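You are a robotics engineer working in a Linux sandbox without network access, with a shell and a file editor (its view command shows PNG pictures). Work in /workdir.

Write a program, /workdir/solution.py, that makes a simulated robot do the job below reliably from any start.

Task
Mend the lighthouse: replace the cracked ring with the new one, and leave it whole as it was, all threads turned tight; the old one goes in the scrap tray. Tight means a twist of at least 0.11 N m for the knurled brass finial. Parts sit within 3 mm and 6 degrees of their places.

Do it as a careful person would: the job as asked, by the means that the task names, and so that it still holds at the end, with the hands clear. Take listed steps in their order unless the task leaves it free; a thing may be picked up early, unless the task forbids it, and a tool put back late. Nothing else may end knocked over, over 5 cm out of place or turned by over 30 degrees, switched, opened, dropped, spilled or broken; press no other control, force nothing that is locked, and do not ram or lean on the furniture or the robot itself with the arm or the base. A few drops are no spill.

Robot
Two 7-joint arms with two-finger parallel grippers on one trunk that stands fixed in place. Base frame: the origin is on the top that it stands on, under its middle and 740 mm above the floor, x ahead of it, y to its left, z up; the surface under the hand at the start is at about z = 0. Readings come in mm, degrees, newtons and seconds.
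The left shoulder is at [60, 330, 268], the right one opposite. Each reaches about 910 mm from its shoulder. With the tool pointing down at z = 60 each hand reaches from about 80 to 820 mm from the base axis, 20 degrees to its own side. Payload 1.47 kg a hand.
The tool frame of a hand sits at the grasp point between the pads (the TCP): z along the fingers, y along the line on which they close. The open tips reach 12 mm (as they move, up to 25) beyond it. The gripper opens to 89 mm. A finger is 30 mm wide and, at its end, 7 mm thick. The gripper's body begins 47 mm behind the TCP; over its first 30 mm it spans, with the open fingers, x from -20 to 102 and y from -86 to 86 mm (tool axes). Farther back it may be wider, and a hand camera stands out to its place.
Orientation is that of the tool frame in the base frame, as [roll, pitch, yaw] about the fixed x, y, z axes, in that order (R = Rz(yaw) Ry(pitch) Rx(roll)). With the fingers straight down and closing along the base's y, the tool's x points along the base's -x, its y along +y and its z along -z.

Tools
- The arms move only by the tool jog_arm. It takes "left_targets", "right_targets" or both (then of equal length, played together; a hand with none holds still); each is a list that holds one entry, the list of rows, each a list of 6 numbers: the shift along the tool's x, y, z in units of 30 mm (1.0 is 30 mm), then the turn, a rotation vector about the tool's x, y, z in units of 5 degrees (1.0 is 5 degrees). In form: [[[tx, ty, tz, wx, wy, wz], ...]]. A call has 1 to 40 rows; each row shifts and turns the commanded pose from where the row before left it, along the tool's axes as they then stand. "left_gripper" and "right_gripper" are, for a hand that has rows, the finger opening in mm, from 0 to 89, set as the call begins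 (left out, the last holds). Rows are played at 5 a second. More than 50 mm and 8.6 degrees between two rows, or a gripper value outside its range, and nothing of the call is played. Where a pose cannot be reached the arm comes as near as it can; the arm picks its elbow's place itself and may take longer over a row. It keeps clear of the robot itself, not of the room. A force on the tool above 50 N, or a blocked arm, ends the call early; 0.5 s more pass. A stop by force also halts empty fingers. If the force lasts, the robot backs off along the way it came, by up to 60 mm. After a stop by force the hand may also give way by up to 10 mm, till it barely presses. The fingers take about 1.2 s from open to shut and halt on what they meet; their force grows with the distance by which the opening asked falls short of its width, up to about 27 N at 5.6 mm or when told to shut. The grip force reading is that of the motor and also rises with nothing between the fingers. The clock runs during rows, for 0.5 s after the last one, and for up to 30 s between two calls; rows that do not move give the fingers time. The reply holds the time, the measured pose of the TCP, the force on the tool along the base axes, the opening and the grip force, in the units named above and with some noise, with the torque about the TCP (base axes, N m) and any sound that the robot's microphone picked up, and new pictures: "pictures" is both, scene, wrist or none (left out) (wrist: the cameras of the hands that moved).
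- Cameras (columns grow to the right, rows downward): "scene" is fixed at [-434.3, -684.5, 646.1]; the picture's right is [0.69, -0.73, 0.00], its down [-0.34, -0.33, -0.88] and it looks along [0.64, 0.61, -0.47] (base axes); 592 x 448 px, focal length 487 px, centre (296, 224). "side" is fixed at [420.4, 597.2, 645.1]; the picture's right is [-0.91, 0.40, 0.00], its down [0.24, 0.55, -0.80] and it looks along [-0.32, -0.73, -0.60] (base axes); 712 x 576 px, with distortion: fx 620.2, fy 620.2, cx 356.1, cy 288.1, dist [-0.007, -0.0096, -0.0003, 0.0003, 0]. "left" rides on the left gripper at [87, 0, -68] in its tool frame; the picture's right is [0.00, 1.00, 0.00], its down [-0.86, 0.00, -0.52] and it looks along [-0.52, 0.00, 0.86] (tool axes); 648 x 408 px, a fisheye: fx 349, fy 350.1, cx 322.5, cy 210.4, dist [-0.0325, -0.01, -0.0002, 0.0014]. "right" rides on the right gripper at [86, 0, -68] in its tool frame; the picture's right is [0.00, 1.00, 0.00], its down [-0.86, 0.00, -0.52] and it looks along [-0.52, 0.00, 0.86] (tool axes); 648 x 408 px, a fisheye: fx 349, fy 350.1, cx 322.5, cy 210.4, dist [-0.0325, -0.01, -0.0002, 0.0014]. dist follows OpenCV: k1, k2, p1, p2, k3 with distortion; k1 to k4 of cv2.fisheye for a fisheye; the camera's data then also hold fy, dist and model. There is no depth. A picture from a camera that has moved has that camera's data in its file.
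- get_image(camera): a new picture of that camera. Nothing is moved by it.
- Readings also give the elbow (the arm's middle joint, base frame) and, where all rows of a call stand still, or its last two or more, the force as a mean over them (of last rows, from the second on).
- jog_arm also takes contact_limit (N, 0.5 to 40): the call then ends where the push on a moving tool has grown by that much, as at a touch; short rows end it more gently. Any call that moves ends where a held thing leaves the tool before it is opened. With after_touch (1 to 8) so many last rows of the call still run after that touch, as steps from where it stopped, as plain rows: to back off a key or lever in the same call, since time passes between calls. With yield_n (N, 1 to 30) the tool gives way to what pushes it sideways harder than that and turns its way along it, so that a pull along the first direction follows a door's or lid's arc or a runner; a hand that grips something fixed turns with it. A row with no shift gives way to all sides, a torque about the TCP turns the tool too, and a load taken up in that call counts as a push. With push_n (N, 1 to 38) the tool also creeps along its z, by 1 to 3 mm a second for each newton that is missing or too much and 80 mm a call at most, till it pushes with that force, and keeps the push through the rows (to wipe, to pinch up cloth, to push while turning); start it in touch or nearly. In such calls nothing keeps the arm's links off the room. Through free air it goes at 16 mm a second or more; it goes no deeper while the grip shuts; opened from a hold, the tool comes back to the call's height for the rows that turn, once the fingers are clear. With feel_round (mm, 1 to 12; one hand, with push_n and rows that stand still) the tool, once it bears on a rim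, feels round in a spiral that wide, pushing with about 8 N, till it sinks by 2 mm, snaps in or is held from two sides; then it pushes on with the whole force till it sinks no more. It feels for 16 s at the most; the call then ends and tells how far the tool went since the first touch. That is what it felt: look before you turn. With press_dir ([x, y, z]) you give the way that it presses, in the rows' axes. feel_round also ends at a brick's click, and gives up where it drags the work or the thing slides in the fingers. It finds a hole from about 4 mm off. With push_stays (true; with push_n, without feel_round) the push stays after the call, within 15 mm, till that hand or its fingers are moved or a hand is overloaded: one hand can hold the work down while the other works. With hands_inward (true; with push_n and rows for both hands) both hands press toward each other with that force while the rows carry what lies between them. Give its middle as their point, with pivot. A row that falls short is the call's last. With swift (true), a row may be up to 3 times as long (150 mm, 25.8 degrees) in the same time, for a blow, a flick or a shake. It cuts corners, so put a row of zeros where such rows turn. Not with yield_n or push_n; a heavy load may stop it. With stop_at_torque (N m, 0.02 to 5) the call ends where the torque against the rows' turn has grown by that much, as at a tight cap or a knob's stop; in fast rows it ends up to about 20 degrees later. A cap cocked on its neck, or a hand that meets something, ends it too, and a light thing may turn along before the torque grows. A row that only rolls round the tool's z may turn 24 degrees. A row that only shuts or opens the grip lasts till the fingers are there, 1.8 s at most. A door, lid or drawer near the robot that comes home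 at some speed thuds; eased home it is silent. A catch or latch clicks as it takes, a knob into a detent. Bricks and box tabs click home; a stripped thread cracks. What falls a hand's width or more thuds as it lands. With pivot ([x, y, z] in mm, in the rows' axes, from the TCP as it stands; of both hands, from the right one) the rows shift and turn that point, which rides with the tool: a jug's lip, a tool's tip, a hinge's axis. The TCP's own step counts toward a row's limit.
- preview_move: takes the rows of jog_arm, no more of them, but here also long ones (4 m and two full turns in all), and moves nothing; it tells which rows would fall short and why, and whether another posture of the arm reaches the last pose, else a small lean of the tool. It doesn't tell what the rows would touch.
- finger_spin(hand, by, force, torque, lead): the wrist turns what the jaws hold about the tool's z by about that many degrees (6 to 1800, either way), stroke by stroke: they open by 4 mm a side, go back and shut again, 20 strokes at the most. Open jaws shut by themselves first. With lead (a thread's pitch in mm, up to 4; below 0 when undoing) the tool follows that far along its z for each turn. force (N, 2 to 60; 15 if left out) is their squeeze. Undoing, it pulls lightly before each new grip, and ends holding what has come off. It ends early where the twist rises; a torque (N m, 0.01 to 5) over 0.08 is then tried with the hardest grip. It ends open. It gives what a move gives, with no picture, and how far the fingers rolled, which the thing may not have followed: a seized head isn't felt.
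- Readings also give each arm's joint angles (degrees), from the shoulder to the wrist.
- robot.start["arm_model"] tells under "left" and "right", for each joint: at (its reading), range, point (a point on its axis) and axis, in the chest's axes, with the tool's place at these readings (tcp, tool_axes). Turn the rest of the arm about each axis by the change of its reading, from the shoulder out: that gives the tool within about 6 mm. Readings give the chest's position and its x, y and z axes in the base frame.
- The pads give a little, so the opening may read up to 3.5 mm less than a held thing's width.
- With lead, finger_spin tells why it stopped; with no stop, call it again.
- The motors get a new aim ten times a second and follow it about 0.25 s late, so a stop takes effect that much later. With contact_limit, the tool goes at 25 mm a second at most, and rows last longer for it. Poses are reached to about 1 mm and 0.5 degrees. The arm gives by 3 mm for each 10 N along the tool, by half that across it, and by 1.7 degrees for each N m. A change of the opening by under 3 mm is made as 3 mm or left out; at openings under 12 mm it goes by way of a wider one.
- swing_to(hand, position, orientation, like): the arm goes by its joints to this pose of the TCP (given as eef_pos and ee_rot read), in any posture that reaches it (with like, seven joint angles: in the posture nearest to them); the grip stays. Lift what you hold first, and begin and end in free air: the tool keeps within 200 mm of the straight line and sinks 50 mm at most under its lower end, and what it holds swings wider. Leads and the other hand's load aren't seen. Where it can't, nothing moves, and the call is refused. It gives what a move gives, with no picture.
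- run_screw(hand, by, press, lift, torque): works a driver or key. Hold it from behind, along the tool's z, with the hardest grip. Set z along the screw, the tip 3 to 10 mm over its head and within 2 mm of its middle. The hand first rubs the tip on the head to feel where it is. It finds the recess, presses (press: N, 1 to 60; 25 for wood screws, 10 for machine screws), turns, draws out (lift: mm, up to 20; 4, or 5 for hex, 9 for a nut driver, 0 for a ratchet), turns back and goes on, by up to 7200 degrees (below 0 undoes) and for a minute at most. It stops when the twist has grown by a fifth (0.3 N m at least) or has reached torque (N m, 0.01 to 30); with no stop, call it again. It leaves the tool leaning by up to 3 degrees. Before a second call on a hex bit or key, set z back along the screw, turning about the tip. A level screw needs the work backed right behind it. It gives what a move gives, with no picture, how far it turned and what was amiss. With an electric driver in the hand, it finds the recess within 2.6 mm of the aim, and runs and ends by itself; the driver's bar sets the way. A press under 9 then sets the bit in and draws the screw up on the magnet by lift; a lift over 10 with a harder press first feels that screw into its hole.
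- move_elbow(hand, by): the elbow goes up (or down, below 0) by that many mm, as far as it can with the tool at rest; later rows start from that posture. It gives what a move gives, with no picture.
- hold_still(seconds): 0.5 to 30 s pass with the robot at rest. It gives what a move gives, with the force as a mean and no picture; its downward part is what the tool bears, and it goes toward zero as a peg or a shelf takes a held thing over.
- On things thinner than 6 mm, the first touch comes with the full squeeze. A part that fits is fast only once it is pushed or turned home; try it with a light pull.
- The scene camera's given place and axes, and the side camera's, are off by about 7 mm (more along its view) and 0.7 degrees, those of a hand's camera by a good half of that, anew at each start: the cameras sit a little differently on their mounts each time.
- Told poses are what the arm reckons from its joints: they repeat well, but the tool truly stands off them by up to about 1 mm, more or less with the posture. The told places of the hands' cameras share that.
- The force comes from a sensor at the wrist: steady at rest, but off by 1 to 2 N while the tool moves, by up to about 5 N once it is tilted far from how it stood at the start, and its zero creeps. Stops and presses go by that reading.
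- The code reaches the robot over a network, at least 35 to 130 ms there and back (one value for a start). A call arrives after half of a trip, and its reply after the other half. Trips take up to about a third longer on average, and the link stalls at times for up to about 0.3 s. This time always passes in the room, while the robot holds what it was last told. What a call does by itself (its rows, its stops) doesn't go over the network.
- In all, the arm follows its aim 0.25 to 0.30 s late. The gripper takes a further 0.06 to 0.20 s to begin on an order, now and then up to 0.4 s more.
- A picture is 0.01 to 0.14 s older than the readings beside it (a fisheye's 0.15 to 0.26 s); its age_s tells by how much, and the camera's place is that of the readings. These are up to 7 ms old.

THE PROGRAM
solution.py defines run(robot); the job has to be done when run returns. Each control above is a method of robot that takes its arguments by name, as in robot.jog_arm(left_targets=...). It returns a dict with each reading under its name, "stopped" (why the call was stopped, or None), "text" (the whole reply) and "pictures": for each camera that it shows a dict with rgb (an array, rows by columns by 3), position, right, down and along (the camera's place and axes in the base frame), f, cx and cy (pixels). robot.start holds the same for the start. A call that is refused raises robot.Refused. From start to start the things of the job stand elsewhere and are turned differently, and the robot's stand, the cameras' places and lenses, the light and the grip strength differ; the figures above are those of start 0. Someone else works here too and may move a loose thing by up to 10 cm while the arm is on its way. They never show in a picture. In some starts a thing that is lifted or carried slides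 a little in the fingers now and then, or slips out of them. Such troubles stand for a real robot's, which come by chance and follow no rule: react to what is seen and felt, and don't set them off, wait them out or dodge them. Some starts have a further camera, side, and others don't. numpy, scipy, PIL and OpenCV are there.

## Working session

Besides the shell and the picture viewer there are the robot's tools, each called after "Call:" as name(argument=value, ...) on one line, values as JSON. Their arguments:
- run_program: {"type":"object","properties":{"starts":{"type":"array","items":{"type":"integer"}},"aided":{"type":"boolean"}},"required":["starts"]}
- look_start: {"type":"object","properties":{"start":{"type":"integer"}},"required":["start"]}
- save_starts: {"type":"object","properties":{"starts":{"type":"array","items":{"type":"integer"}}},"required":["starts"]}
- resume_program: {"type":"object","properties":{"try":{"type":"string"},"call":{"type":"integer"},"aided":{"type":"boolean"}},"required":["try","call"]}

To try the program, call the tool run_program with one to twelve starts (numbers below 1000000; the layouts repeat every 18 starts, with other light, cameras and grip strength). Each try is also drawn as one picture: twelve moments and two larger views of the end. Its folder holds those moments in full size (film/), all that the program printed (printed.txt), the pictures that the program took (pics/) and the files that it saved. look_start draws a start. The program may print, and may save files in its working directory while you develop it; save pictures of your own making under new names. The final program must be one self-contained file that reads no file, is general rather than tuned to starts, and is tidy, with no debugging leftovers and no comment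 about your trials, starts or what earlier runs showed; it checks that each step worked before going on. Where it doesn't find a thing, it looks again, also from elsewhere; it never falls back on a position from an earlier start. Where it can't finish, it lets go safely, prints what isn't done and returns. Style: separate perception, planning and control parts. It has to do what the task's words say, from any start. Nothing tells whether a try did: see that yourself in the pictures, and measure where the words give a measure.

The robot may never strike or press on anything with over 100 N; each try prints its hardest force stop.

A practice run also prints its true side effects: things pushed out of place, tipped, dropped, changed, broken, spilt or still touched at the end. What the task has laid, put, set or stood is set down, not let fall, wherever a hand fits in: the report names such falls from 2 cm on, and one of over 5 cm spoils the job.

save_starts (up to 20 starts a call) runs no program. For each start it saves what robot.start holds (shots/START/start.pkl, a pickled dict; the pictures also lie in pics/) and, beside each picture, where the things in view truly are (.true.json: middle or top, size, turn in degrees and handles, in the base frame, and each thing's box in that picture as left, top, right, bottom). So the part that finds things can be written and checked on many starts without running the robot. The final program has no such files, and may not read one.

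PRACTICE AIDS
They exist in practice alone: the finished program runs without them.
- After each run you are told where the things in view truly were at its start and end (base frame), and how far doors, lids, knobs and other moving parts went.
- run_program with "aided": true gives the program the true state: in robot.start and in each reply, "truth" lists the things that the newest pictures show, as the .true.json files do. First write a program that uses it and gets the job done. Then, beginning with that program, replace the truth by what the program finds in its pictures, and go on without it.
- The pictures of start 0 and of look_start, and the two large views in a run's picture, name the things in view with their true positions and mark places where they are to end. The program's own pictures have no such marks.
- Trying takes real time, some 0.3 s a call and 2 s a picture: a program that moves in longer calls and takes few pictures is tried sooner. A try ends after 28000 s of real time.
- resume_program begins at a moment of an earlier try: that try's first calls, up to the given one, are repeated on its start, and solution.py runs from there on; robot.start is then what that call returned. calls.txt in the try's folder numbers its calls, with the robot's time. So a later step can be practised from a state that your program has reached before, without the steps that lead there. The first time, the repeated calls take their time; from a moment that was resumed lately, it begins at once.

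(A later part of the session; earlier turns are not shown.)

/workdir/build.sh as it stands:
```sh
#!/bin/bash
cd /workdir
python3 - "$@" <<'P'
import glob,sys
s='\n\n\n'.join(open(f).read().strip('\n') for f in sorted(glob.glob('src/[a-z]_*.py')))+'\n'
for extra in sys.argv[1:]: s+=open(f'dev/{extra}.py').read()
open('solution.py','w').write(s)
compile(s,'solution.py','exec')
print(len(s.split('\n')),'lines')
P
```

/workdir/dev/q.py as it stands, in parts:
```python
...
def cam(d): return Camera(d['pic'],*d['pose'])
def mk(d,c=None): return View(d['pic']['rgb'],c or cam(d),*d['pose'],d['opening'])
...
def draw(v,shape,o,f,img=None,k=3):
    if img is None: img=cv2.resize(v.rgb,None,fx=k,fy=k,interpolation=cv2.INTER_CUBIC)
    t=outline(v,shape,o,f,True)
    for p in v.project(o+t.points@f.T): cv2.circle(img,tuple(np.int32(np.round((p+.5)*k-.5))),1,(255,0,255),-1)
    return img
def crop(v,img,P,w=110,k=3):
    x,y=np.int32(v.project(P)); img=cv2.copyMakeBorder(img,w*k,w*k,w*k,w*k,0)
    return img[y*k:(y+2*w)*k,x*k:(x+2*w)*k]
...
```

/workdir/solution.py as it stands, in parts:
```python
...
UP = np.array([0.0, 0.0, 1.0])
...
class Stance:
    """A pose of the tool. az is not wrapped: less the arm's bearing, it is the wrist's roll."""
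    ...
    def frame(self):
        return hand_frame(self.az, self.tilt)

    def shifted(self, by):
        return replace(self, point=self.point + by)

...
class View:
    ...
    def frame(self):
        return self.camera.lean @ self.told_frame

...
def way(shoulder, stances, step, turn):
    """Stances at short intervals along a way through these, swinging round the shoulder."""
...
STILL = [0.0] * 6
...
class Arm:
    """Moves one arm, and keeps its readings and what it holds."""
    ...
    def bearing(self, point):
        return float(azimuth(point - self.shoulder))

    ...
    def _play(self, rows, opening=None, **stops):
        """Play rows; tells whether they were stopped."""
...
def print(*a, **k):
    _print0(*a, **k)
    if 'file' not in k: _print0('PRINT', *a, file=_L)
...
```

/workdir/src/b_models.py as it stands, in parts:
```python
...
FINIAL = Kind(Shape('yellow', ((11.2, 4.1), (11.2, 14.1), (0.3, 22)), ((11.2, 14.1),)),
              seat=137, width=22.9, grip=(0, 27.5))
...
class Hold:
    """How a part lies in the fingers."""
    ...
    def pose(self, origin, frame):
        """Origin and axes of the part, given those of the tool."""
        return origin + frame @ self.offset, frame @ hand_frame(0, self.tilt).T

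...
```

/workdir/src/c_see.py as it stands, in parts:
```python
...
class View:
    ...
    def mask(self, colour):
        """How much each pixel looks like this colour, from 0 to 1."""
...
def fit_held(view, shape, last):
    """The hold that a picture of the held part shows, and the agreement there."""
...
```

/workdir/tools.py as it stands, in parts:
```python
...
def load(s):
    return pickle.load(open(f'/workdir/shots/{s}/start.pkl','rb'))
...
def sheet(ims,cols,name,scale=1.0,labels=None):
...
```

View /workdir/runs/014_start3/film.png

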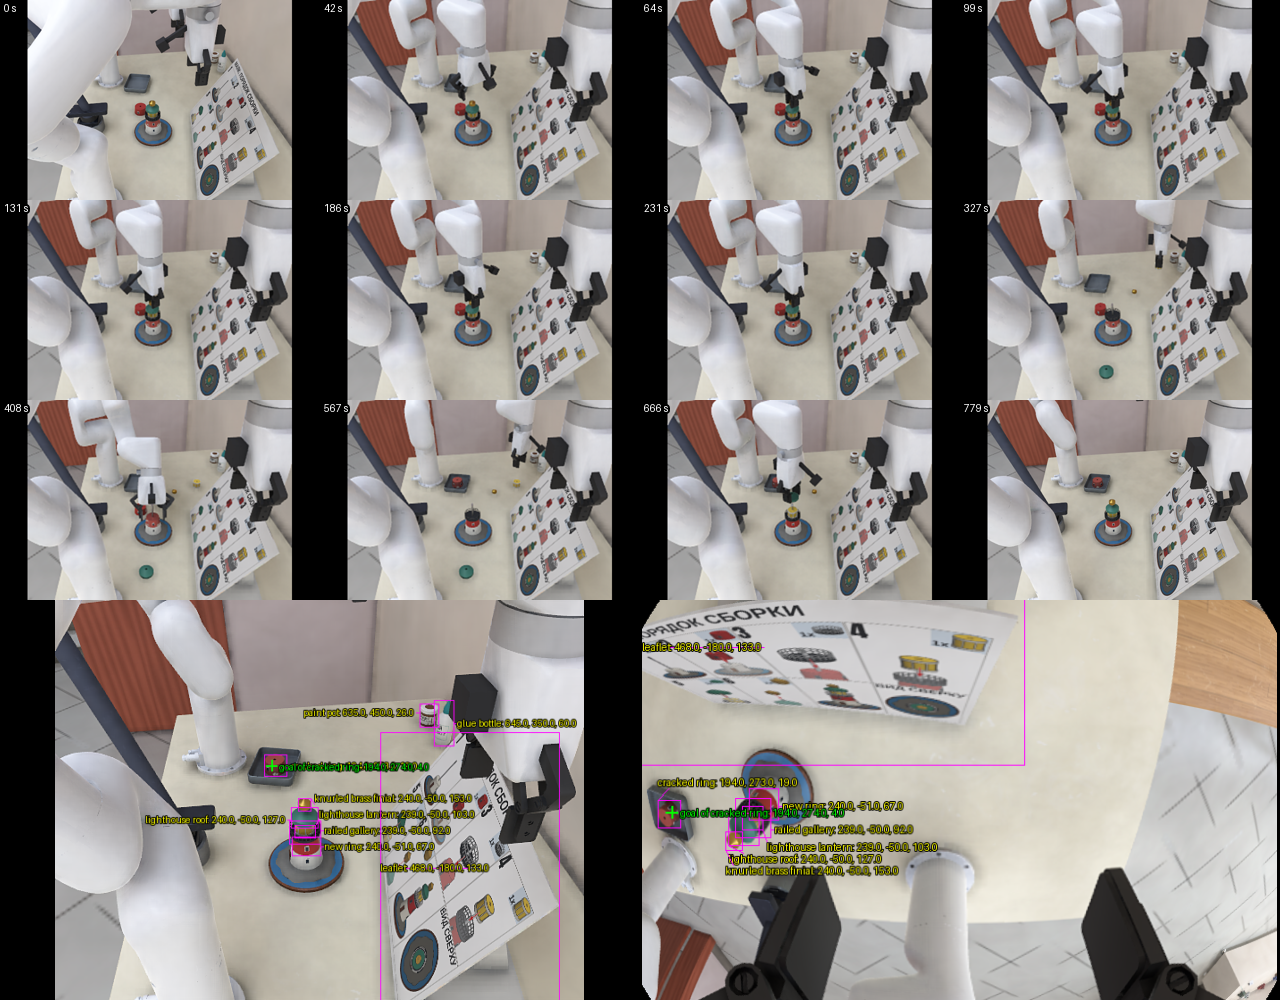

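```bash
cd /workdir && awk 'NR>195' runs/014_start3/log.txt | grep -v "go<trim\|wait<relieve" | sed -e 's/stopped in row \([0-9]*\).*/STOP\1/' -e 's/ J7 [-0-9.]*//' -e 's/\[-\?1[78][0-9.]*, /[/' | cut -c1-170 | head -220
```

```text
202 357.2 l set_fingers<take<fetch [239.2, -50.3, 106.1] [0.2, -64.8] F [-0.1, 0.0, 0.7] T -0.01 op 58.0 21.8 
204 362.9 l feel<slide [238.7, -50.0, 193.8] [0.2, -64.8] F [-0.1, 0.1, -0.1] T -0.01 op 58.0 21.8 
206 366.6 l go<travel [298.5, 109.8, 128.4] [0.1, -2.6] F [-0.3, 0.0, 0.2] T 0.0 op 58.0 22.0 
PIC 17 look<set_down<bring
   held dark [-0.1  0.  24.4] 0.5 score 0.87 change [0.2 0.  0.5] err [-0.4  0.4  0.7] tilt 0 yaw -28.0
210 374.0 l feel<go_in [300.0, 110.5, 33.1] [0.6, -2.6] F [-0.4, 0.0, 0.3] T -0.01 op 58.0 21.7 
211 376.5 l feel<set_down [300.2, 110.3, 24.1] [0.5, -2.6] F [0.2, -0.1, 0.9] T -0.01 op 58.0 21.6 STOP9
213 379.1 l set_fingers<let_go<set_down [300.1, 110.3, 24.1] [0.5, -2.6] F [0.1, 0.0, 0.6] T 0.0 op 72.9 0.0 
214 380.7 l go<come_out [299.7, 109.3, 129.4] [0.4, -2.6] F [-0.1, -0.2, 0.6] T -0.01 op 72.9 0.0 
PIC 18 look<set_down<bring
   fit dark [300.3 110.3   0. ] 0.71 moved 0.4 err [0.3 0.3 0. ] tilt 0 yaw -28.0
218 385.3 l go<travel [254.9, -81.3, 185.2] [0.2, -64.8] F [-0.2, -0.2, 0.4] T -0.01 op 88.8 0.0 
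PIC 19 look<read_windows<fetch<bring
   fit blue [239.4 -50.1   0. ] 0.82 moved 0.3 err [-0.6 -0.1  0. ] tilt 0 yaw -90.0
   windows 0.019884950012601477 0.534 0.049
   windows 0.019884950012601477 0.534 0.049
223 389.0 l go<travel [236.0, -43.6, 198.8] [-27.2, -64.8] F [-0.2, -0.1, 0.6] T 0.01 op 74.8 0.1 
PIC 20 look<take<fetch<bring
   fit blue [239.  -50.5   0. ] 0.97 moved 0.5 err [-1.  -0.5  0. ] tilt 0 yaw -90.0
226 395.6 l feel<go_in [236.6, -45.1, 91.3] [-27.0, -64.6] F [-0.8, 0.6, 1.3] T 0.0 op 74.8 0.0 STOP24
PRINT Trying again: the hand touched something on its way down.
227 397.2 l set_fingers<back_off [236.5, -45.1, 91.3] [-27.0, -64.6] F [-0.4, 0.2, 0.9] T 0.01 op 86.7 0.1 
228 398.8 l go<come_out [235.2, -42.8, 199.1] [-27.1, -64.6] F [-0.4, 0.0, 0.5] T 0.01 op 86.7 0.0 
231 401.4 l go<travel [239.8, -43.9, 198.7] [-26.7, -94.7] F [-0.2, 0.0, 0.5] T 0.01 op 74.8 0.0 
PIC 21 look<take<fetch<bring
   fit blue [238.8 -50.    0. ] 0.97 moved 0.5 err [-1.2  0.   0. ] tilt 0 yaw -90.0
234 408.5 l feel<go_in [240.4, -43.4, 80.7] [-27.1, -94.9] F [-0.4, 0.0, 0.5] T 0.02 op 74.8 0.1 
238 413.9 l set_fingers<take<fetch [239.7, -42.1, 80.8] [-26.6, -95.0] F [-0.5, 0.1, 0.8] T 0.01 op 52.1 20.9 
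240 420.8 l feel<slide [239.2, -41.8, 199.3] [-26.6, -95.1] F [-0.3, 0.0, -0.4] T 0.01 op 52.1 22.0 
242 425.8 l go<travel [241.1, 311.3, 125.7] [-26.9, -141.3] F [-0.6, 0.0, -0.4] T 0.02 op 52.1 21.8 
PIC 22 look<set_down<bring
   held red [-6.   0.1 29.3] -26.6 score 0.91 change [-0.5  0.1 -0. ] err [-0.3  0.1 -0.1] tilt 1 yaw -136.0
   fit grey [194.1 274.1   0. ] 0.86 moved 4.6 err [0.1 0.1 0. ] tilt None yaw -105.0
246 433.3 l feel<go_in [200.1, 278.5, 42.3] [-26.5, -141.0] F [-0.6, 0.2, -0.2] T 0.03 op 52.1 22.1 
247 435.9 l feel<set_down [199.9, 278.7, 33.0] [-26.9, -141.2] F [-0.1, 0.0, 0.9] T -0.01 op 52.1 21.3 STOP10
249 437.8 l relieve<set_down<bring [199.9, 278.6, 33.7] [-26.8, -141.2] F [-0.3, 0.0, -0.6] T 0.01 op 52.1 21.7 
251 440.4 l set_fingers<let_go<set_down [200.0, 278.5, 33.7] [-26.8, -141.2] F [-0.1, 0.0, 0.5] T -0.01 op 63.6 0.2 
252 442.1 l go<come_out [237.3, 308.2, 126.8] [-26.9, -141.5] F [-0.5, 0.2, 0.5] T 0.02 op 63.6 0.0 
PIC 23 look<set_down<bring
   fit red [193.9 273.6   4. ] 0.96 moved 0.1 err [-0.1  0.6  0. ] tilt 0 yaw -136.0
256 447.0 l go<travel [217.5, 47.3, 129.0] [0.1, -60.8] F [-0.2, 0.1, 0.8] T -0.01 op 88.8 0.0 
PIC 24 look<read_windows<fetch<bring
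   fit red [197.4  76.3   0. ] 0.91 moved 3.1 err [-0.6  0.3  0. ] tilt 0 yaw -116.0
   windows 64.34230877615433 0.259 0.0
   windows 64.34230877615433 0.259 0.0
261 451.5 l go<travel [217.6, 126.9, 122.5] [-27.0, -111.5] F [-0.3, 0.0, 0.5] T 0.01 op 75.6 0.0 
PIC 25 look<take<fetch<bring
   fit red [197.9  76.3   0. ] 0.91 moved 0.5 err [-0.1  0.3  0. ] tilt 0 yaw -116.0
264 458.1 l feel<go_in [201.1, 84.2, 29.2] [-27.0, -111.5] F [-0.4, -0.1, 0.7] T 0.02 op 75.6 0.1 
PIC 26 look<take<fetch<bring
   fit red [197.7  76.6   0. ] 0.90 moved 0.3 err [-0.3  0.6  0. ] tilt 0 yaw -116.0
270 464.7 l set_fingers<take<fetch [200.1, 83.6, 28.8] [-26.9, -111.8] F [-0.5, -0.2, 0.8] T 0.0 op 52.5 21.6 
271 466.5 l go<come_out [218.5, 127.6, 122.3] [-27.0, -111.5] F [-0.2, 0.0, 0.1] T -0.01 op 52.5 21.5 
273 473.5 l go<travel [231.7, -50.6, 198.4] [-27.0, 3.7] F [-0.1, -0.3, 0.0] T 0.01 op 52.5 21.5 
PIC 27 look<aim<thread_on<bring
   held red [-6.3 -0.2 29.2] -26.8 score 0.87 change [ 0.1 -0.2  0.2] err [-0.8 -0.  -0.1] tilt 0 yaw -1.0
   fit blue [239.3 -50.5   0. ] 0.97 moved 0.8 err [-0.7 -0.5  0. ] tilt 0 yaw -90.0
279 480.5 l feel<slide [232.3, -51.1, 172.8] [-26.8, 4.0] F [-1.1, 0.2, 0.2] T 0.0 op 52.5 21.7 STOP8
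281 484.4 l feel<slide [232.4, -51.4, 162.9] [-26.8, 3.8] F [-0.2, -0.1, 0.1] T 0.0 op 52.5 21.2 
282 485.4 l feel<slide [232.4, -51.4, 162.5] [-26.8, 3.9] F [-0.4, 0.2, 0.1] T 0.0 op 52.5 21.6 STOP2
284 488.8 l feel<slide [232.0, -51.3, 148.6] [-26.7, 4.2] F [-0.5, 0.0, 0.1] T 0.0 op 52.5 21.8 STOP9
286 490.7 l relieve<slide<thread_on [232.0, -51.3, 148.2] [-26.8, 4.2] F [-0.5, 0.0, 0.0] T 0.0 op 52.5 21.3 
288 499.0 l feel<slide [231.1, -51.2, 88.9] [-26.8, 3.9] F [-0.1, -0.2, 0.2] T -0.01 op 52.5 21.8 
289 501.5 l feel<slide [231.6, -51.2, 81.1] [-26.8, 4.2] F [0.0, 0.0, 1.0] T 0.0 op 52.5 21.3 STOP10
291 503.8 l feel<slide [230.9, -51.2, 80.8] [-26.9, 3.9] F [0.0, 0.0, 1.2] T 0.0 op 52.5 21.4 STOP3
293 506.6 l set_fingers<let_go<thread_on [231.0, -51.2, 80.7] [-26.9, 3.9] F [0.0, -0.3, 0.5] T 0.0 op 75.6 0.1 
294 508.2 l go<come_out [232.3, -51.3, 199.5] [-26.8, 4.2] F [-0.1, -0.4, 0.6] T 0.01 op 75.6 0.2 
PIC 28 look<thread_on<bring
   fit blue [239.6 -50.5   0. ] 0.95 moved 0.3 err [-0.4 -0.5  0. ] tilt 0 yaw -90.0
   fit red [238.9 -50.7  52. ] 0.92 moved 0.8 err [-0.1  0.3  0. ] tilt 0 yaw 0.0
299 512.8 l go<travel [299.0, 110.8, 129.3] [0.1, -32.3] F [-0.3, -0.1, 0.4] T -0.01 op 72.5 0.1 
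PIC 29 look<take<fetch<bring
   fit dark [300.1 110.3   0. ] 0.78 moved 0.2 err [0.1 0.3 0. ] tilt 0 yaw -28.0
302 519.4 l feel<go_in [300.8, 109.7, 23.3] [0.1, -32.2] F [-0.3, -0.2, 0.5] T 0.0 op 72.5 0.2 
PIC 30 look<take<fetch<bring
   fit dark [300.2 110.1   0. ] 0.50 moved 0.2 err [0.2 0.1 0. ] tilt 0 yaw -28.0
308 525.7 l set_fingers<take<fetch [300.5, 109.9, 24.5] [-0.1, -32.2] F [-0.4, -0.3, 0.8] T -0.01 op 57.5 21.8 
310 532.0 l feel<slide [300.4, 110.2, 129.0] [-0.3, -32.2] F [-0.2, -0.1, 0.2] T -0.01 op 57.5 21.6 
312 535.6 l go<travel [239.0, -50.7, 194.3] [0.1, -94.5] F [-0.4, -0.4, -0.1] T -0.02 op 57.5 21.6 
PIC 31 look<aim<thread_on<bring
   held dark [-1.1  0.  24.8] -0.1 score 0.82 change [-0.9  0.   0.4] err [-0.4  0.2  0.6] tilt 0 yaw -90.0
   fit blue [239.4 -50.3   0. ] 0.96 moved 0.3 err [-0.6 -0.3  0. ] tilt 0 yaw -90.0
318 544.2 l feel<slide [239.5, -51.5, 158.9] [-0.4, -94.0] F [0.0, 0.0, 0.5] T 0.0 op 57.5 21.5 
319 545.2 l feel<slide [239.7, -51.6, 158.5] [-0.4, -94.0] F [-0.1, -0.2, 0.1] T -0.01 op 57.5 21.6 STOP2
321 551.9 l feel<slide [238.9, -51.3, 114.7] [-0.4, -94.0] F [-0.2, 0.0, 0.2] T -0.01 op 57.5 21.7 
322 554.3 l feel<slide [239.5, -51.5, 106.4] [-0.4, -94.0] F [0.0, -0.1, 0.9] T -0.01 op 57.5 21.7 STOP9
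324 556.4 l feel<slide [239.5, -51.5, 106.4] [-0.4, -94.0] F [-0.1, -0.1, 0.7] T 0.0 op 57.5 22.1 STOP2
326 559.1 l set_fingers<let_go<thread_on [239.4, -51.5, 106.4] [-0.4, -94.0] F [-0.2, -0.2, 0.6] T -0.01 op 73.3 0.1 
327 560.7 l go<come_out [238.9, -51.3, 194.9] [-0.4, -94.0] F [-0.2, -0.3, 0.4] T -0.01 op 73.3 0.0 
PIC 32 look<thread_on<bring
   fit blue [239.5 -50.3   0. ] 0.76 moved 0.1 err [-0.5 -0.3  0. ] tilt 0 yaw -90.0
   fit dark [239.4 -51.   82. ] 0.62 moved 0.7 err [-0.6 -0.   0. ] tilt 0 yaw -90.0
332 567.4 l go<travel [481.8, 229.2, 144.5] [0.2, -43.4] F [-0.1, 0.0, 0.6] T -0.02 op 51.2 0.0 
PIC 33 look<take<fetch<bring
   fit yellow [480.3 229.7   0. ] 0.63 moved 0.2 err [-0.7 -0.3  0. ] tilt 0 yaw -39.0
336 575.2 l feel<go_in [480.0, 229.5, 39.2] [0.2, -43.4] F [-0.3, 0.0, 0.5] T 0.0 op 51.2 0.0 
PIC 34 look<take<fetch<bring
   fit yellow [480.1 230.    0. ] 0.72 moved 0.3 err [-0.9 -0.   0. ] tilt 0 yaw -39.0
342 581.8 l set_fingers<take<fetch [480.2, 230.3, 39.2] [-0.1, -43.4] F [-0.2, 0.1, 0.6] T 0.0 op 34.9 21.6 
344 588.3 l feel<slide [479.7, 229.9, 145.3] [-0.1, -43.4] F [0.0, -0.1, -0.1] T -0.02 op 34.9 21.6 
346 594.5 l go<travel [238.5, -48.8, 206.5] [0.4, -95.0] F [-0.4, -0.1, 0.2] T -0.01 op 34.9 21.9 
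PIC 35 look<aim<thread_on<bring
   held yellow [ 0.5  0.1 38.9] -0.3 score 0.77 change [ 0.4  0.1 -0.3] err [-0.7  0.5  0.2] tilt 1 yaw -91.0
   fit blue [239.3 -50.    0. ] 0.77 moved 0.4 err [-0.7  0.   0. ] tilt 0 yaw -90.0
352 603.1 l feel<slide [239.9, -49.3, 172.6] [-0.5, -94.9] F [-0.3, 0.2, 0.1] T 0.0 op 34.9 21.7 
353 605.7 l feel<slide [239.6, -49.2, 134.8] [-0.5, -95.0] F [-0.6, 0.0, 0.2] T -0.01 op 34.9 22.0 
354 607.8 l feel<slide [240.0, -49.8, 128.4] [-0.5, -94.9] F [-0.3, -0.1, 0.7] T 0.0 op 34.9 21.9 STOP8
356 610.0 l feel<slide [240.0, -49.8, 128.4] [-0.5, -95.0] F [-0.4, 0.0, 0.8] T 0.0 op 34.9 22.0 STOP3
358 612.7 l set_fingers<let_go<thread_on [240.1, -49.8, 128.4] [-0.5, -95.0] F [-0.4, -0.2, 0.3] T 0.0 op 50.8 0.1 
359 614.3 l go<come_out [239.3, -49.0, 209.0] [-0.5, -94.9] F [-0.2, 0.0, 0.2] T -0.01 op 50.8 0.0 
PIC 36 look<thread_on<bring
   fit blue [239.6 -50.1   0. ] 0.78 moved 0.3 err [-0.4 -0.1  0. ] tilt 0 yaw -90.0
   fit yellow [240.  -50.4  89. ] 0.72 moved 0.5 err [0.  0.6 0. ] tilt 0 yaw -91.0
364 618.6 l go<travel [198.2, -230.3, 129.1] [0.1, -56.2] F [-0.5, -0.2, 0.3] T 0.0 op 64.0 0.1 
PIC 37 look<take<fetch<bring
   fit green [ 198.9 -230.3    0. ] 0.95 moved 0.2 err [-0.1  0.7  0. ] tilt 0 yaw -122.0
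367 624.6 l feel<go_in [198.3, -230.7, 35.4] [0.1, -56.2] F [-0.4, -0.3, 0.5] T -0.01 op 64.0 0.0 STOP21
PRINT Trying again: the hand touched something on its way down.
368 626.2 l set_fingers<back_off [198.4, -229.9, 35.3] [0.1, -56.2] F [-0.6, -0.1, 0.5] T 0.0 op 76.0 0.1 
369 627.8 l go<come_out [198.4, -230.9, 130.6] [0.1, -56.1] F [-0.5, -0.3, 0.3] T -0.01 op 76.0 0.0 
372 630.6 l go<travel [199.0, -230.1, 129.9] [0.1, -16.0] F [-0.4, 0.0, 0.4] T 0.0 op 64.0 0.0 
PIC 38 look<take<fetch<bring
   fit green [ 182.2 -246.9    0. ] 0.00 moved 23.5 err [-69.8 -22.9   0. ] tilt 0 yaw -126.0
PRINT Trying again: the roof is not where it was.
376 635.8 l go<travel [267.4, -230.0, 344.9] [-0.1, -69.7] F [-0.3, -0.2, 0.5] T -0.01 op 88.8 0.0 
PIC 39 look<find<bring
   fit green [ 252.  -223.8    0. ] 0.97 moved 5.8 err [-0.   0.2  0. ] tilt 0 yaw -126.0
380 638.8 l go<travel [226.5, -169.3, 344.9] [-0.1, -71.3] F [-0.3, 0.2, 0.1] T -0.01 op 88.8 0.1 
PIC 40 look<find<bring
   fit green [ 252.7 -223.6    0. ] 0.98 moved 6.4 err [0.7 0.4 0. ] tilt 0 yaw -126.0
385 643.1 l go<travel [252.0, -223.3, 129.3] [0.0, -70.9] F [-0.2, -0.1, 0.2] T -0.02 op 64.0 0.1 
PIC 41 look<take<fetch<bring
   fit green [ 251.9 -223.4    0. ] 0.96 moved 0.9 err [-0.1  0.6  0. ] tilt 0 yaw -126.0
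388 649.5 l feel<go_in [252.1, -223.2, 24.1] [0.0, -70.9] F [-0.5, -0.2, 0.4] T -0.01 op 64.0 0.0 
PIC 42 look<take<fetch<bring
   fit green [ 252.  -223.5    0. ] 0.85 moved 0.1 err [-0.   0.5  0. ] tilt 0 yaw -126.0
394 656.1 l set_fingers<take<fetch [251.5, -224.0, 24.9] [0.1, -70.7] F [-0.6, 0.0, 0.7] T -0.01 op 47.2 21.5 
396 662.4 l feel<slide [251.3, -223.9, 130.0] [0.3, -70.8] F [-0.3, 0.1, 0.0] T -0.02 op 47.2 21.5 
398 665.5 l go<travel [239.4, -50.0, 194.8] [-0.3, -38.9] F [-0.4, -0.3, 0.4] T 0.0 op 47.2 21.2 
PIC 43 look<aim<thread_on<bring
   held green [ 0.2  0.  24.5] 0.2 score 0.84 change [ 0.1  0.  -0.7] err [-0.3  0.2  0. ] tilt 0 yaw -94.0
   fit blue [239.6 -49.9   0. ] 0.75 moved 0.3 err [-0.4  0.1  0. ] tilt 0 yaw -90.0
404 674.2 l feel<slide [239.4, -49.4, 158.8] [0.4, -39.3] F [-0.6, 0.0, 0.4] T -0.01 op 47.2 21.5 
405 675.8 l feel<slide [239.3, -49.1, 148.9] [0.2, -39.3] F [-0.5, -0.3, 0.4] T -0.01 op 47.2 22.0 
406 678.0 l feel<slide [239.5, -49.8, 141.9] [0.4, -39.3] F [-0.7, -0.1, 0.7] T -0.01 op 47.2 21.4 STOP8
408 680.3 l feel<slide [239.8, -50.0, 141.9] [0.4, -39.3] F [-0.5, -0.1, 0.7] T 0.0 op 47.2 21.2 STOP3
410 682.9 l set_fingers<let_go<thread_on [239.0, -49.6, 141.8] [0.1, -39.3] F [-0.3, -0.2, 0.3] T 0.0 op 63.2 0.1 
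411 684.4 l go<come_out [239.5, -49.8, 194.7] [0.3, -39.2] F [-0.4, -0.3, 0.2] T -0.01 op 63.2 0.0 
PIC 44 look<thread_on<bring
   fit blue [239.4 -50.    0. ] 0.75 moved 0.3 err [-0.6 -0.   0. ] tilt 0 yaw -90.0
   fit green [239.6 -49.7 117. ] 0.95 moved 0.4 err [-0.4  0.3  0. ] tilt 0 yaw -95.0
416 689.1 l go<travel [363.2, 188.3, 132.3] [0.0, -25.3] F [-0.6, -0.2, 0.3] T -0.01 op 38.4 0.1 
PIC 45 look<take<fetch<bring
   fit yellow [363.2 188.2   0. ] 0.96 moved 0.1 err [0.2 0.2 0. ] tilt 0 yaw 41.0
419 695.7 l feel<go_in [363.2, 188.0, 26.5] [0.1, -24.8] F [-0.5, 0.0, 0.4] T 0.0 op 38.4 0.0 
PIC 46 look<take<fetch<bring
   fit yellow [362.6 188.2   0. ] 0.84 moved 0.6 err [-0.4  0.2  0. ] tilt 0 yaw 41.0
425 702.3 l set_fingers<take<fetch [362.4, 188.1, 27.3] [0.1, -24.9] F [-0.5, 0.0, 0.7] T -0.01 op 22.9 21.8 
427 708.8 l feel<slide [362.5, 187.5, 133.3] [0.1, -24.9] F [-0.3, 0.0, -0.2] T 0.0 op 22.9 21.9 
429 712.8 l go<travel [238.6, -50.2, 196.1] [-0.1, 24.9] F [-0.2, 0.1, -0.2] T 0.0 op 22.9 22.3 
PIC 47 look<aim<thread_on<bring
   held yellow [ 0.3  0.  27.3] 0.1 score 0.74 change [ 0.1  0.  -0.1] err [-0.2 -0.   0.4] tilt 0 yaw 91.0
   fit blue [239.5 -50.2   0. ] 0.76 moved 0.1 err [-0.5 -0.2  0. ] tilt 0 yaw -90.0
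435 719.7 l feel<slide [239.0, -50.8, 171.8] [-0.1, 24.9] F [-1.5, 1.6, 0.2] T 0.0 op 22.9 21.9 STOP8
437 721.6 l relieve<slide<thread_on [239.7, -50.7, 172.8] [-0.1, 24.9] F [-0.4, 0.2, 0.1] T 0.0 op 22.9 21.8 
439 723.9 l feel<slide [238.9, -50.2, 170.3] [-0.3, 24.9] F [-0.4, 0.0, 0.6] T 0.0 op 22.9 21.7 STOP4
441 726.3 l feel<slide [239.2, -50.6, 170.3] [-0.1, 24.9] F [-0.5, -0.5, 0.5] T 0.0 op 22.9 21.9 STOP3
443 729.8 l roll<screw_down<thread_on [239.5, -49.8, 169.7] [0.4, -97.0] F [-0.1, 0.4, 0.5] T -0.01 op 22.9 22.4 STOP8
444 731.4 l set_fingers<screw_down<thread_on [239.5, -49.8, 169.7] [0.4, -97.0] F [-0.4, 0.0, 0.5] T -0.01 op 35.9 0.0 
445 732.6 l go<come_out [239.7, -49.9, 197.5] [0.4, -97.0] F [-0.4, -0.2, 0.3] T 0.0 op 35.9 0.0 
447 737.2 l go<travel [239.4, -49.9, 197.7] [0.3, 25.2] F [-0.4, -0.1, 0.4] T 0.0 op 35.9 0.0 
PIC 48 look<tighten
   fit blue [239.7 -49.8   0. ] 0.75 moved 0.4 err [-0.3  0.2  0. ] tilt 0 yaw -90.0
450 740.9 l feel<go_in [239.9, -49.7, 164.6] [0.0, 25.6] F [-0.3, -0.2, 0.5] T 0.01 op 35.9 0.1 
452 743.9 l set_fingers<regrip<tighten [239.9, -50.0, 162.9] [-0.1, 25.1] F [0.4, -0.9, 0.7] T 0.0 op 22.9 22.1 
453 745.0 l roll<tighten [239.9, -50.0, 162.9] [-0.1, 19.4] F [-0.6, -0.3, 0.3] T 0.0 op 22.9 21.9 
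454 746.1 l wait<tighten [239.9, -50.0, 162.9] [-0.1, 19.4] F [-0.5, -0.1, 0.5] T -0.01 op 22.9 22.1 
455 747.3 l roll<tighten [239.9, -50.1, 162.9] [-0.1, 13.3] F [-0.1, 0.2, 0.8] T 0.02 op 22.9 21.9 
456 748.4 l wait<tighten [239.9, -50.1, 162.9] [-0.1, 13.3] F [-0.3, 0.0, 0.8] T 0.01 op 22.9 21.9 
457 749.6 l roll<tighten [239.9, -50.1, 162.9] [-0.1, 7.3] F [-0.3, -0.2, 0.6] T 0.0 op 22.9 21.2 
458 750.6 l wait<tighten [239.9, -50.1, 162.9] [-0.1, 7.3] F [-0.2, -0.3, 0.4] T 0.0 op 22.9 22.3 
459 751.8 l roll<tighten [239.9, -50.1, 162.8] [-0.1, 1.3] F [-0.2, -0.2, 0.5] T -0.01 op 22.9 21.7 
460 752.9 l wait<tighten [239.9, -50.1, 162.8] [-0.1, 1.3] F [-0.3, -0.2, 0.3] T -0.01 op 22.9 22.4 
461 754.1 l roll<tighten [239.9, -50.2, 162.8] [-0.1, -4.9] F [-0.2, -0.2, 0.4] T -0.02 op 22.9 21.7 
462 755.2 l wait<tighten [239.9, -50.2, 162.8] [-0.1, -4.9] F [-0.2, -0.2, 0.5] T -0.02 op 22.9 21.9 
463 756.4 l roll<tighten [239.9, -50.2, 162.8] [0.0, -10.8] F [-0.6, -0.2, 0.4] T 0.01 op 22.9 21.9 
464 757.4 l wait<tighten [239.9, -50.2, 162.8] [0.0, -10.8] F [-0.4, -0.2, 0.5] T 0.01 op 22.9 21.6 
465 758.6 l roll<tighten [239.9, -50.3, 162.8] [0.0, -16.9] F [-0.2, -0.1, 0.4] T 0.0 op 22.9 21.7 
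466 759.7 l wait<tighten [239.9, -50.3, 162.8] [0.0, -16.9] F [-0.4, -0.2, 0.4] T -0.01 op 22.9 21.9 
467 760.9 l roll<tighten [239.9, -50.3, 162.7] [0.0, -22.8] F [-0.6, -0.2, 0.6] T 0.02 op 22.9 21.9 
468 762.0 l wait<tighten [239.9, -50.3, 162.7] [0.0, -22.7] F [-0.5, -0.2, 0.5] T 0.01 op 22.9 21.9 
469 763.2 l roll<tighten [239.9, -50.3, 162.7] [0.0, -29.1] F [-0.4, -0.4, 0.4] T 0.0 op 22.9 21.9 
470 764.2 l wait<tighten [239.9, -50.3, 162.7] [0.0, -29.1] F [-0.4, -0.6, 0.4] T -0.01 op 22.9 21.9 
471 765.4 l roll<tighten [239.8, -50.3, 162.7] [0.0, -34.9] F [0.0, -0.3, 0.6] T -0.02 op 22.9 21.8 
472 766.5 l wait<tighten [239.8, -50.3, 162.7] [0.0, -34.9] F [-0.2, -0.2, 0.6] T -0.01 op 22.9 22.3 
473 767.7 l roll<tighten [239.7, -50.3, 162.7] [0.0, -40.8] F [-0.4, -0.2, 0.6] T 0.02 op 22.9 21.7 
474 768.7 l wait<tighten [239.7, -50.3, 162.7] [0.0, -40.8] F [-0.4, -0.1, 0.4] T 0.02 op 22.9 22.4 
475 769.9 l roll<tighten [239.7, -50.3, 162.7] [0.0, -46.9] F [-0.2, -0.1, 0.5] T -0.01 op 22.9 22.2 
476 771.0 l wait<tighten [239.7, -50.3, 162.7] [0.0, -46.9] F [-0.2, 0.0, 0.4] T -0.01 op 22.9 22.2 
PRINT [-0.  0.  0. -0. -0.  0. -0.  0. -0. -0.  0. -0.]
477 772.6 l set_fingers<tighten [239.7, -50.3, 162.6] [0.0, -46.9] F [-0.2, 0.0, 0.3] T 0.0 op 35.9 0.2 
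478 773.8 l go<come_out [238.7, -49.3, 197.8] [0.0, -46.9] F [-0.6, -0.2, 0.6] T 0.0 op 35.9 0.0 
479 778.8 l go<rest [401.1, 363.1, 399.6] [-0.1, -0.2] F [-0.3, 0.1, 0.5] T 0.0 op 35.7 0.0 
PRINT Not done: the finial has not been tightened.
PRINT calls 479 pics 49 real 1026
```

```bash
cd /workdir && sed -n 28,36p runs/014_start3/calls.txt | cut -c1-300; cat > dev/e12.py <<'E'


def run(robot):
    arm = Arm(robot, 'left')
    rng = np.random.default_rng(1)
    np.set_printoptions(suppress=True, precision=2)
    cmd = [arm.origin, arm.frame]
    def play(goal, n, still=2):
        steps = way(arm.shoulder, [arm.stance, goal], n, 7.5)
        rows = []
        for s in steps:
            rows.append(np.r_[(s.point - cmd[0]) @ cmd[1] / 30, Rotation.from_matrix(cmd[1].T @ s.frame).as_rotvec(degrees=True) / 5].tolist())
            cmd[:] = s.point, s.frame
        arm._play(rows + [STILL] * still)
    def err(goal): return np.r_[arm.origin - goal.point, Rotation.from_matrix(arm.frame @ goal.frame.T).as_rotvec(degrees=True)]
    P = np.array([300., 200, 300])
    play(Stance(P, arm.bearing(P)), 40)
    for k in range(10):
        p = P + rng.uniform(-60, 60, 3)
        g = Stance(p, arm.bearing(p) + rng.uniform(-40, 40))
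        play(g, 40); out = [err(g)]
        g = g.shifted(-20 * UP); play(g, 5); out.append(err(g)[:3])
        bias = np.zeros(3)
        for j in range(2):
            bias -= err(g)[:3] * (1 if k % 2 else 0.6)
            play(g.shifted(bias), 5); out.append(err(g)[:3])
        print(*out)
E
cp solution.py /tmp/sol_keep.py; ./build.sh e12
```

```text
28 49.0 s jog_arm
29 51.5 s jog_arm
30 52.6 s jog_arm
31 53.9 s jog_arm
32 55.1 s jog_arm
33 56.3 s jog_arm
34 57.5 s jog_arm
35 59.3 s jog_arm
36 62.1 s jog_arm
1526 lines
```

Call:
run_program(starts=[3], aided=true)

```text
start 3: the program ran to its end; ended at 71 s after 41 calls; force stops 0; side effects: none; picture: runs/015_start3/film.png
truly, at the start (base frame, mm): new ring middle [198.0, 76.0, 15.0], turned -116.0 degrees; railed gallery middle [240.0, -50.0, 92.0], turned -90.0 degrees; lighthouse lantern middle [240.0, -50.0, 103.0], turned -90.0 degrees; lighthouse roof middle [240.0, -50.0, 127.0], turned -90.0 degrees; knurled brass finial middle [240.0, -50.0, 148.0], turned -90.0 degrees; cracked ring middle [240.0, -50.0, 67.0], turned -90.0 degrees; mayak scrap top [194.0, 274.0, 4.0], turned -105.0 degrees; leaflet middle [468.0, -180.0, 133.0], turned -99.0 degrees; lighthouse rock middle [240.0, -50.0, 73.0], turned -90.0 degrees; scrap tray middle [194.0, 274.0, 13.0], turned -105.0 degrees; glue bottle middle [645.0, 350.0, 60.0], turned -90.0 degrees
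truly, at the end (base frame, mm): new ring middle [198.0, 76.0, 15.0], turned -116.0 degrees; railed gallery middle [240.0, -50.0, 92.0], turned -90.0 degrees; lighthouse lantern middle [240.0, -50.0, 103.0], turned -90.0 degrees; lighthouse roof middle [240.0, -50.0, 127.0], turned -90.0 degrees; knurled brass finial middle [240.0, -50.0, 148.0], turned -90.0 degrees; cracked ring middle [240.0, -50.0, 67.0], turned -90.0 degrees; mayak scrap top [194.0, 274.0, 4.0], turned -105.0 degrees; leaflet middle [468.0, -180.0, 133.0], turned -99.0 degrees; scrap tray middle [194.0, 274.0, 13.0], turned -105.0 degrees; lighthouse rock middle [240.0, -50.0, 73.0], turned -90.0 degrees
[-0.12 -0.46  0.5   0.06  0.13 -0.13] [-0.12  0.44  1.  ] [-0.12 -0.56 -0.2 ] [-0.12  0.64 -0.1 ]
[-0.62  0.2   0.48  0.27  0.17  0.19] [-0.32  0.1   0.68] [-0.22  0.   -0.32] [0.78 0.   0.68]
[ 0.25 -0.11  0.88 -0.14 -0.03 -0.05] [-0.25  0.19  1.18] [-0.25  0.29 -0.12] [-0.25  0.29 -0.12]
[-1.07  0.09  0.32  0.    0.22  0.1 ] [-0.77  0.39  0.82] [0.03 0.09 0.12] [0.03 0.09 0.12]
[-0.69  0.13  0.39  0.14 -0.02  0.05] [-0.89  0.43  1.09] [ 0.11  0.43 -0.01] [ 0.01  0.43 -0.11]
[-0.64  0.35  0.38  0.1   0.01 -0.09] [-0.64  0.55 -0.12] [ 0.16 -0.25 -0.12] [ 0.26  0.55 -0.02]
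[-0.6   0.13  0.65 -0.06 -0.08 -0.02] [-0.5   0.63  0.25] [-0.5   0.63  0.25] [ 0.6  -0.47  0.05]
[ 0.02  0.81 -0.43  0.01  0.14  0.1 ] [-0.58  0.91  0.07] [ 0.22 -0.29  0.07] [ 0.22 -0.29  0.07]
[-0.32  0.7  -0.26 -0.16  0.27 -0.08] [-0.32  1.2  -0.36] [-0.42 -0.    0.44] [-0.32  0.1  -0.46]
[-0.35  1.17  0.48 -0.06 -0.13  0.03] [-0.95  0.57  0.38] [0.15 0.57 0.28] [0.15 0.57 0.28]
```

```bash
cd /workdir
cat >> dev/q.py <<'E'
import pickle
def shot(run,n):
    d=pickle.load(open(f'/workdir/runs/{run}/shot_{n:03d}.pkl','rb'))
    d['pic']['rgb']=cv2.imdecode(d['pic']['rgb'],1)
    c=cam(d); c.place,c.axes,c.lean,c.tint=d['cam']
    return d,mk(d,c)
E
cd dev; python3 - <<'E'
from q import *
ims=[]
for n in (8,47):
    d,v=shot('014_start3',n); h=Hold(*d['hold']); o,f=h.pose(v.origin,v.frame)
    ims.append(crop(v,draw(v,FINIAL.shape,o,f,k=4),o+f[:,2]*10,55,4))
    ims.append(crop(v,cv2.resize(np.uint8(v.mask('yellow')[...,None]*[255,255,0]),None,fx=4,fy=4),o+f[:,2]*10,55,4))
    h,s=fit_held(v,FINIAL.shape,h); o2,f2=h.pose(v.origin,v.frame)
    ims.append(crop(v,draw(v,FINIAL.shape,o2,f2,k=4),o+f[:,2]*10,55,4))
sheet(ims,3,'a',1)
E
```

```text
(no output)
```

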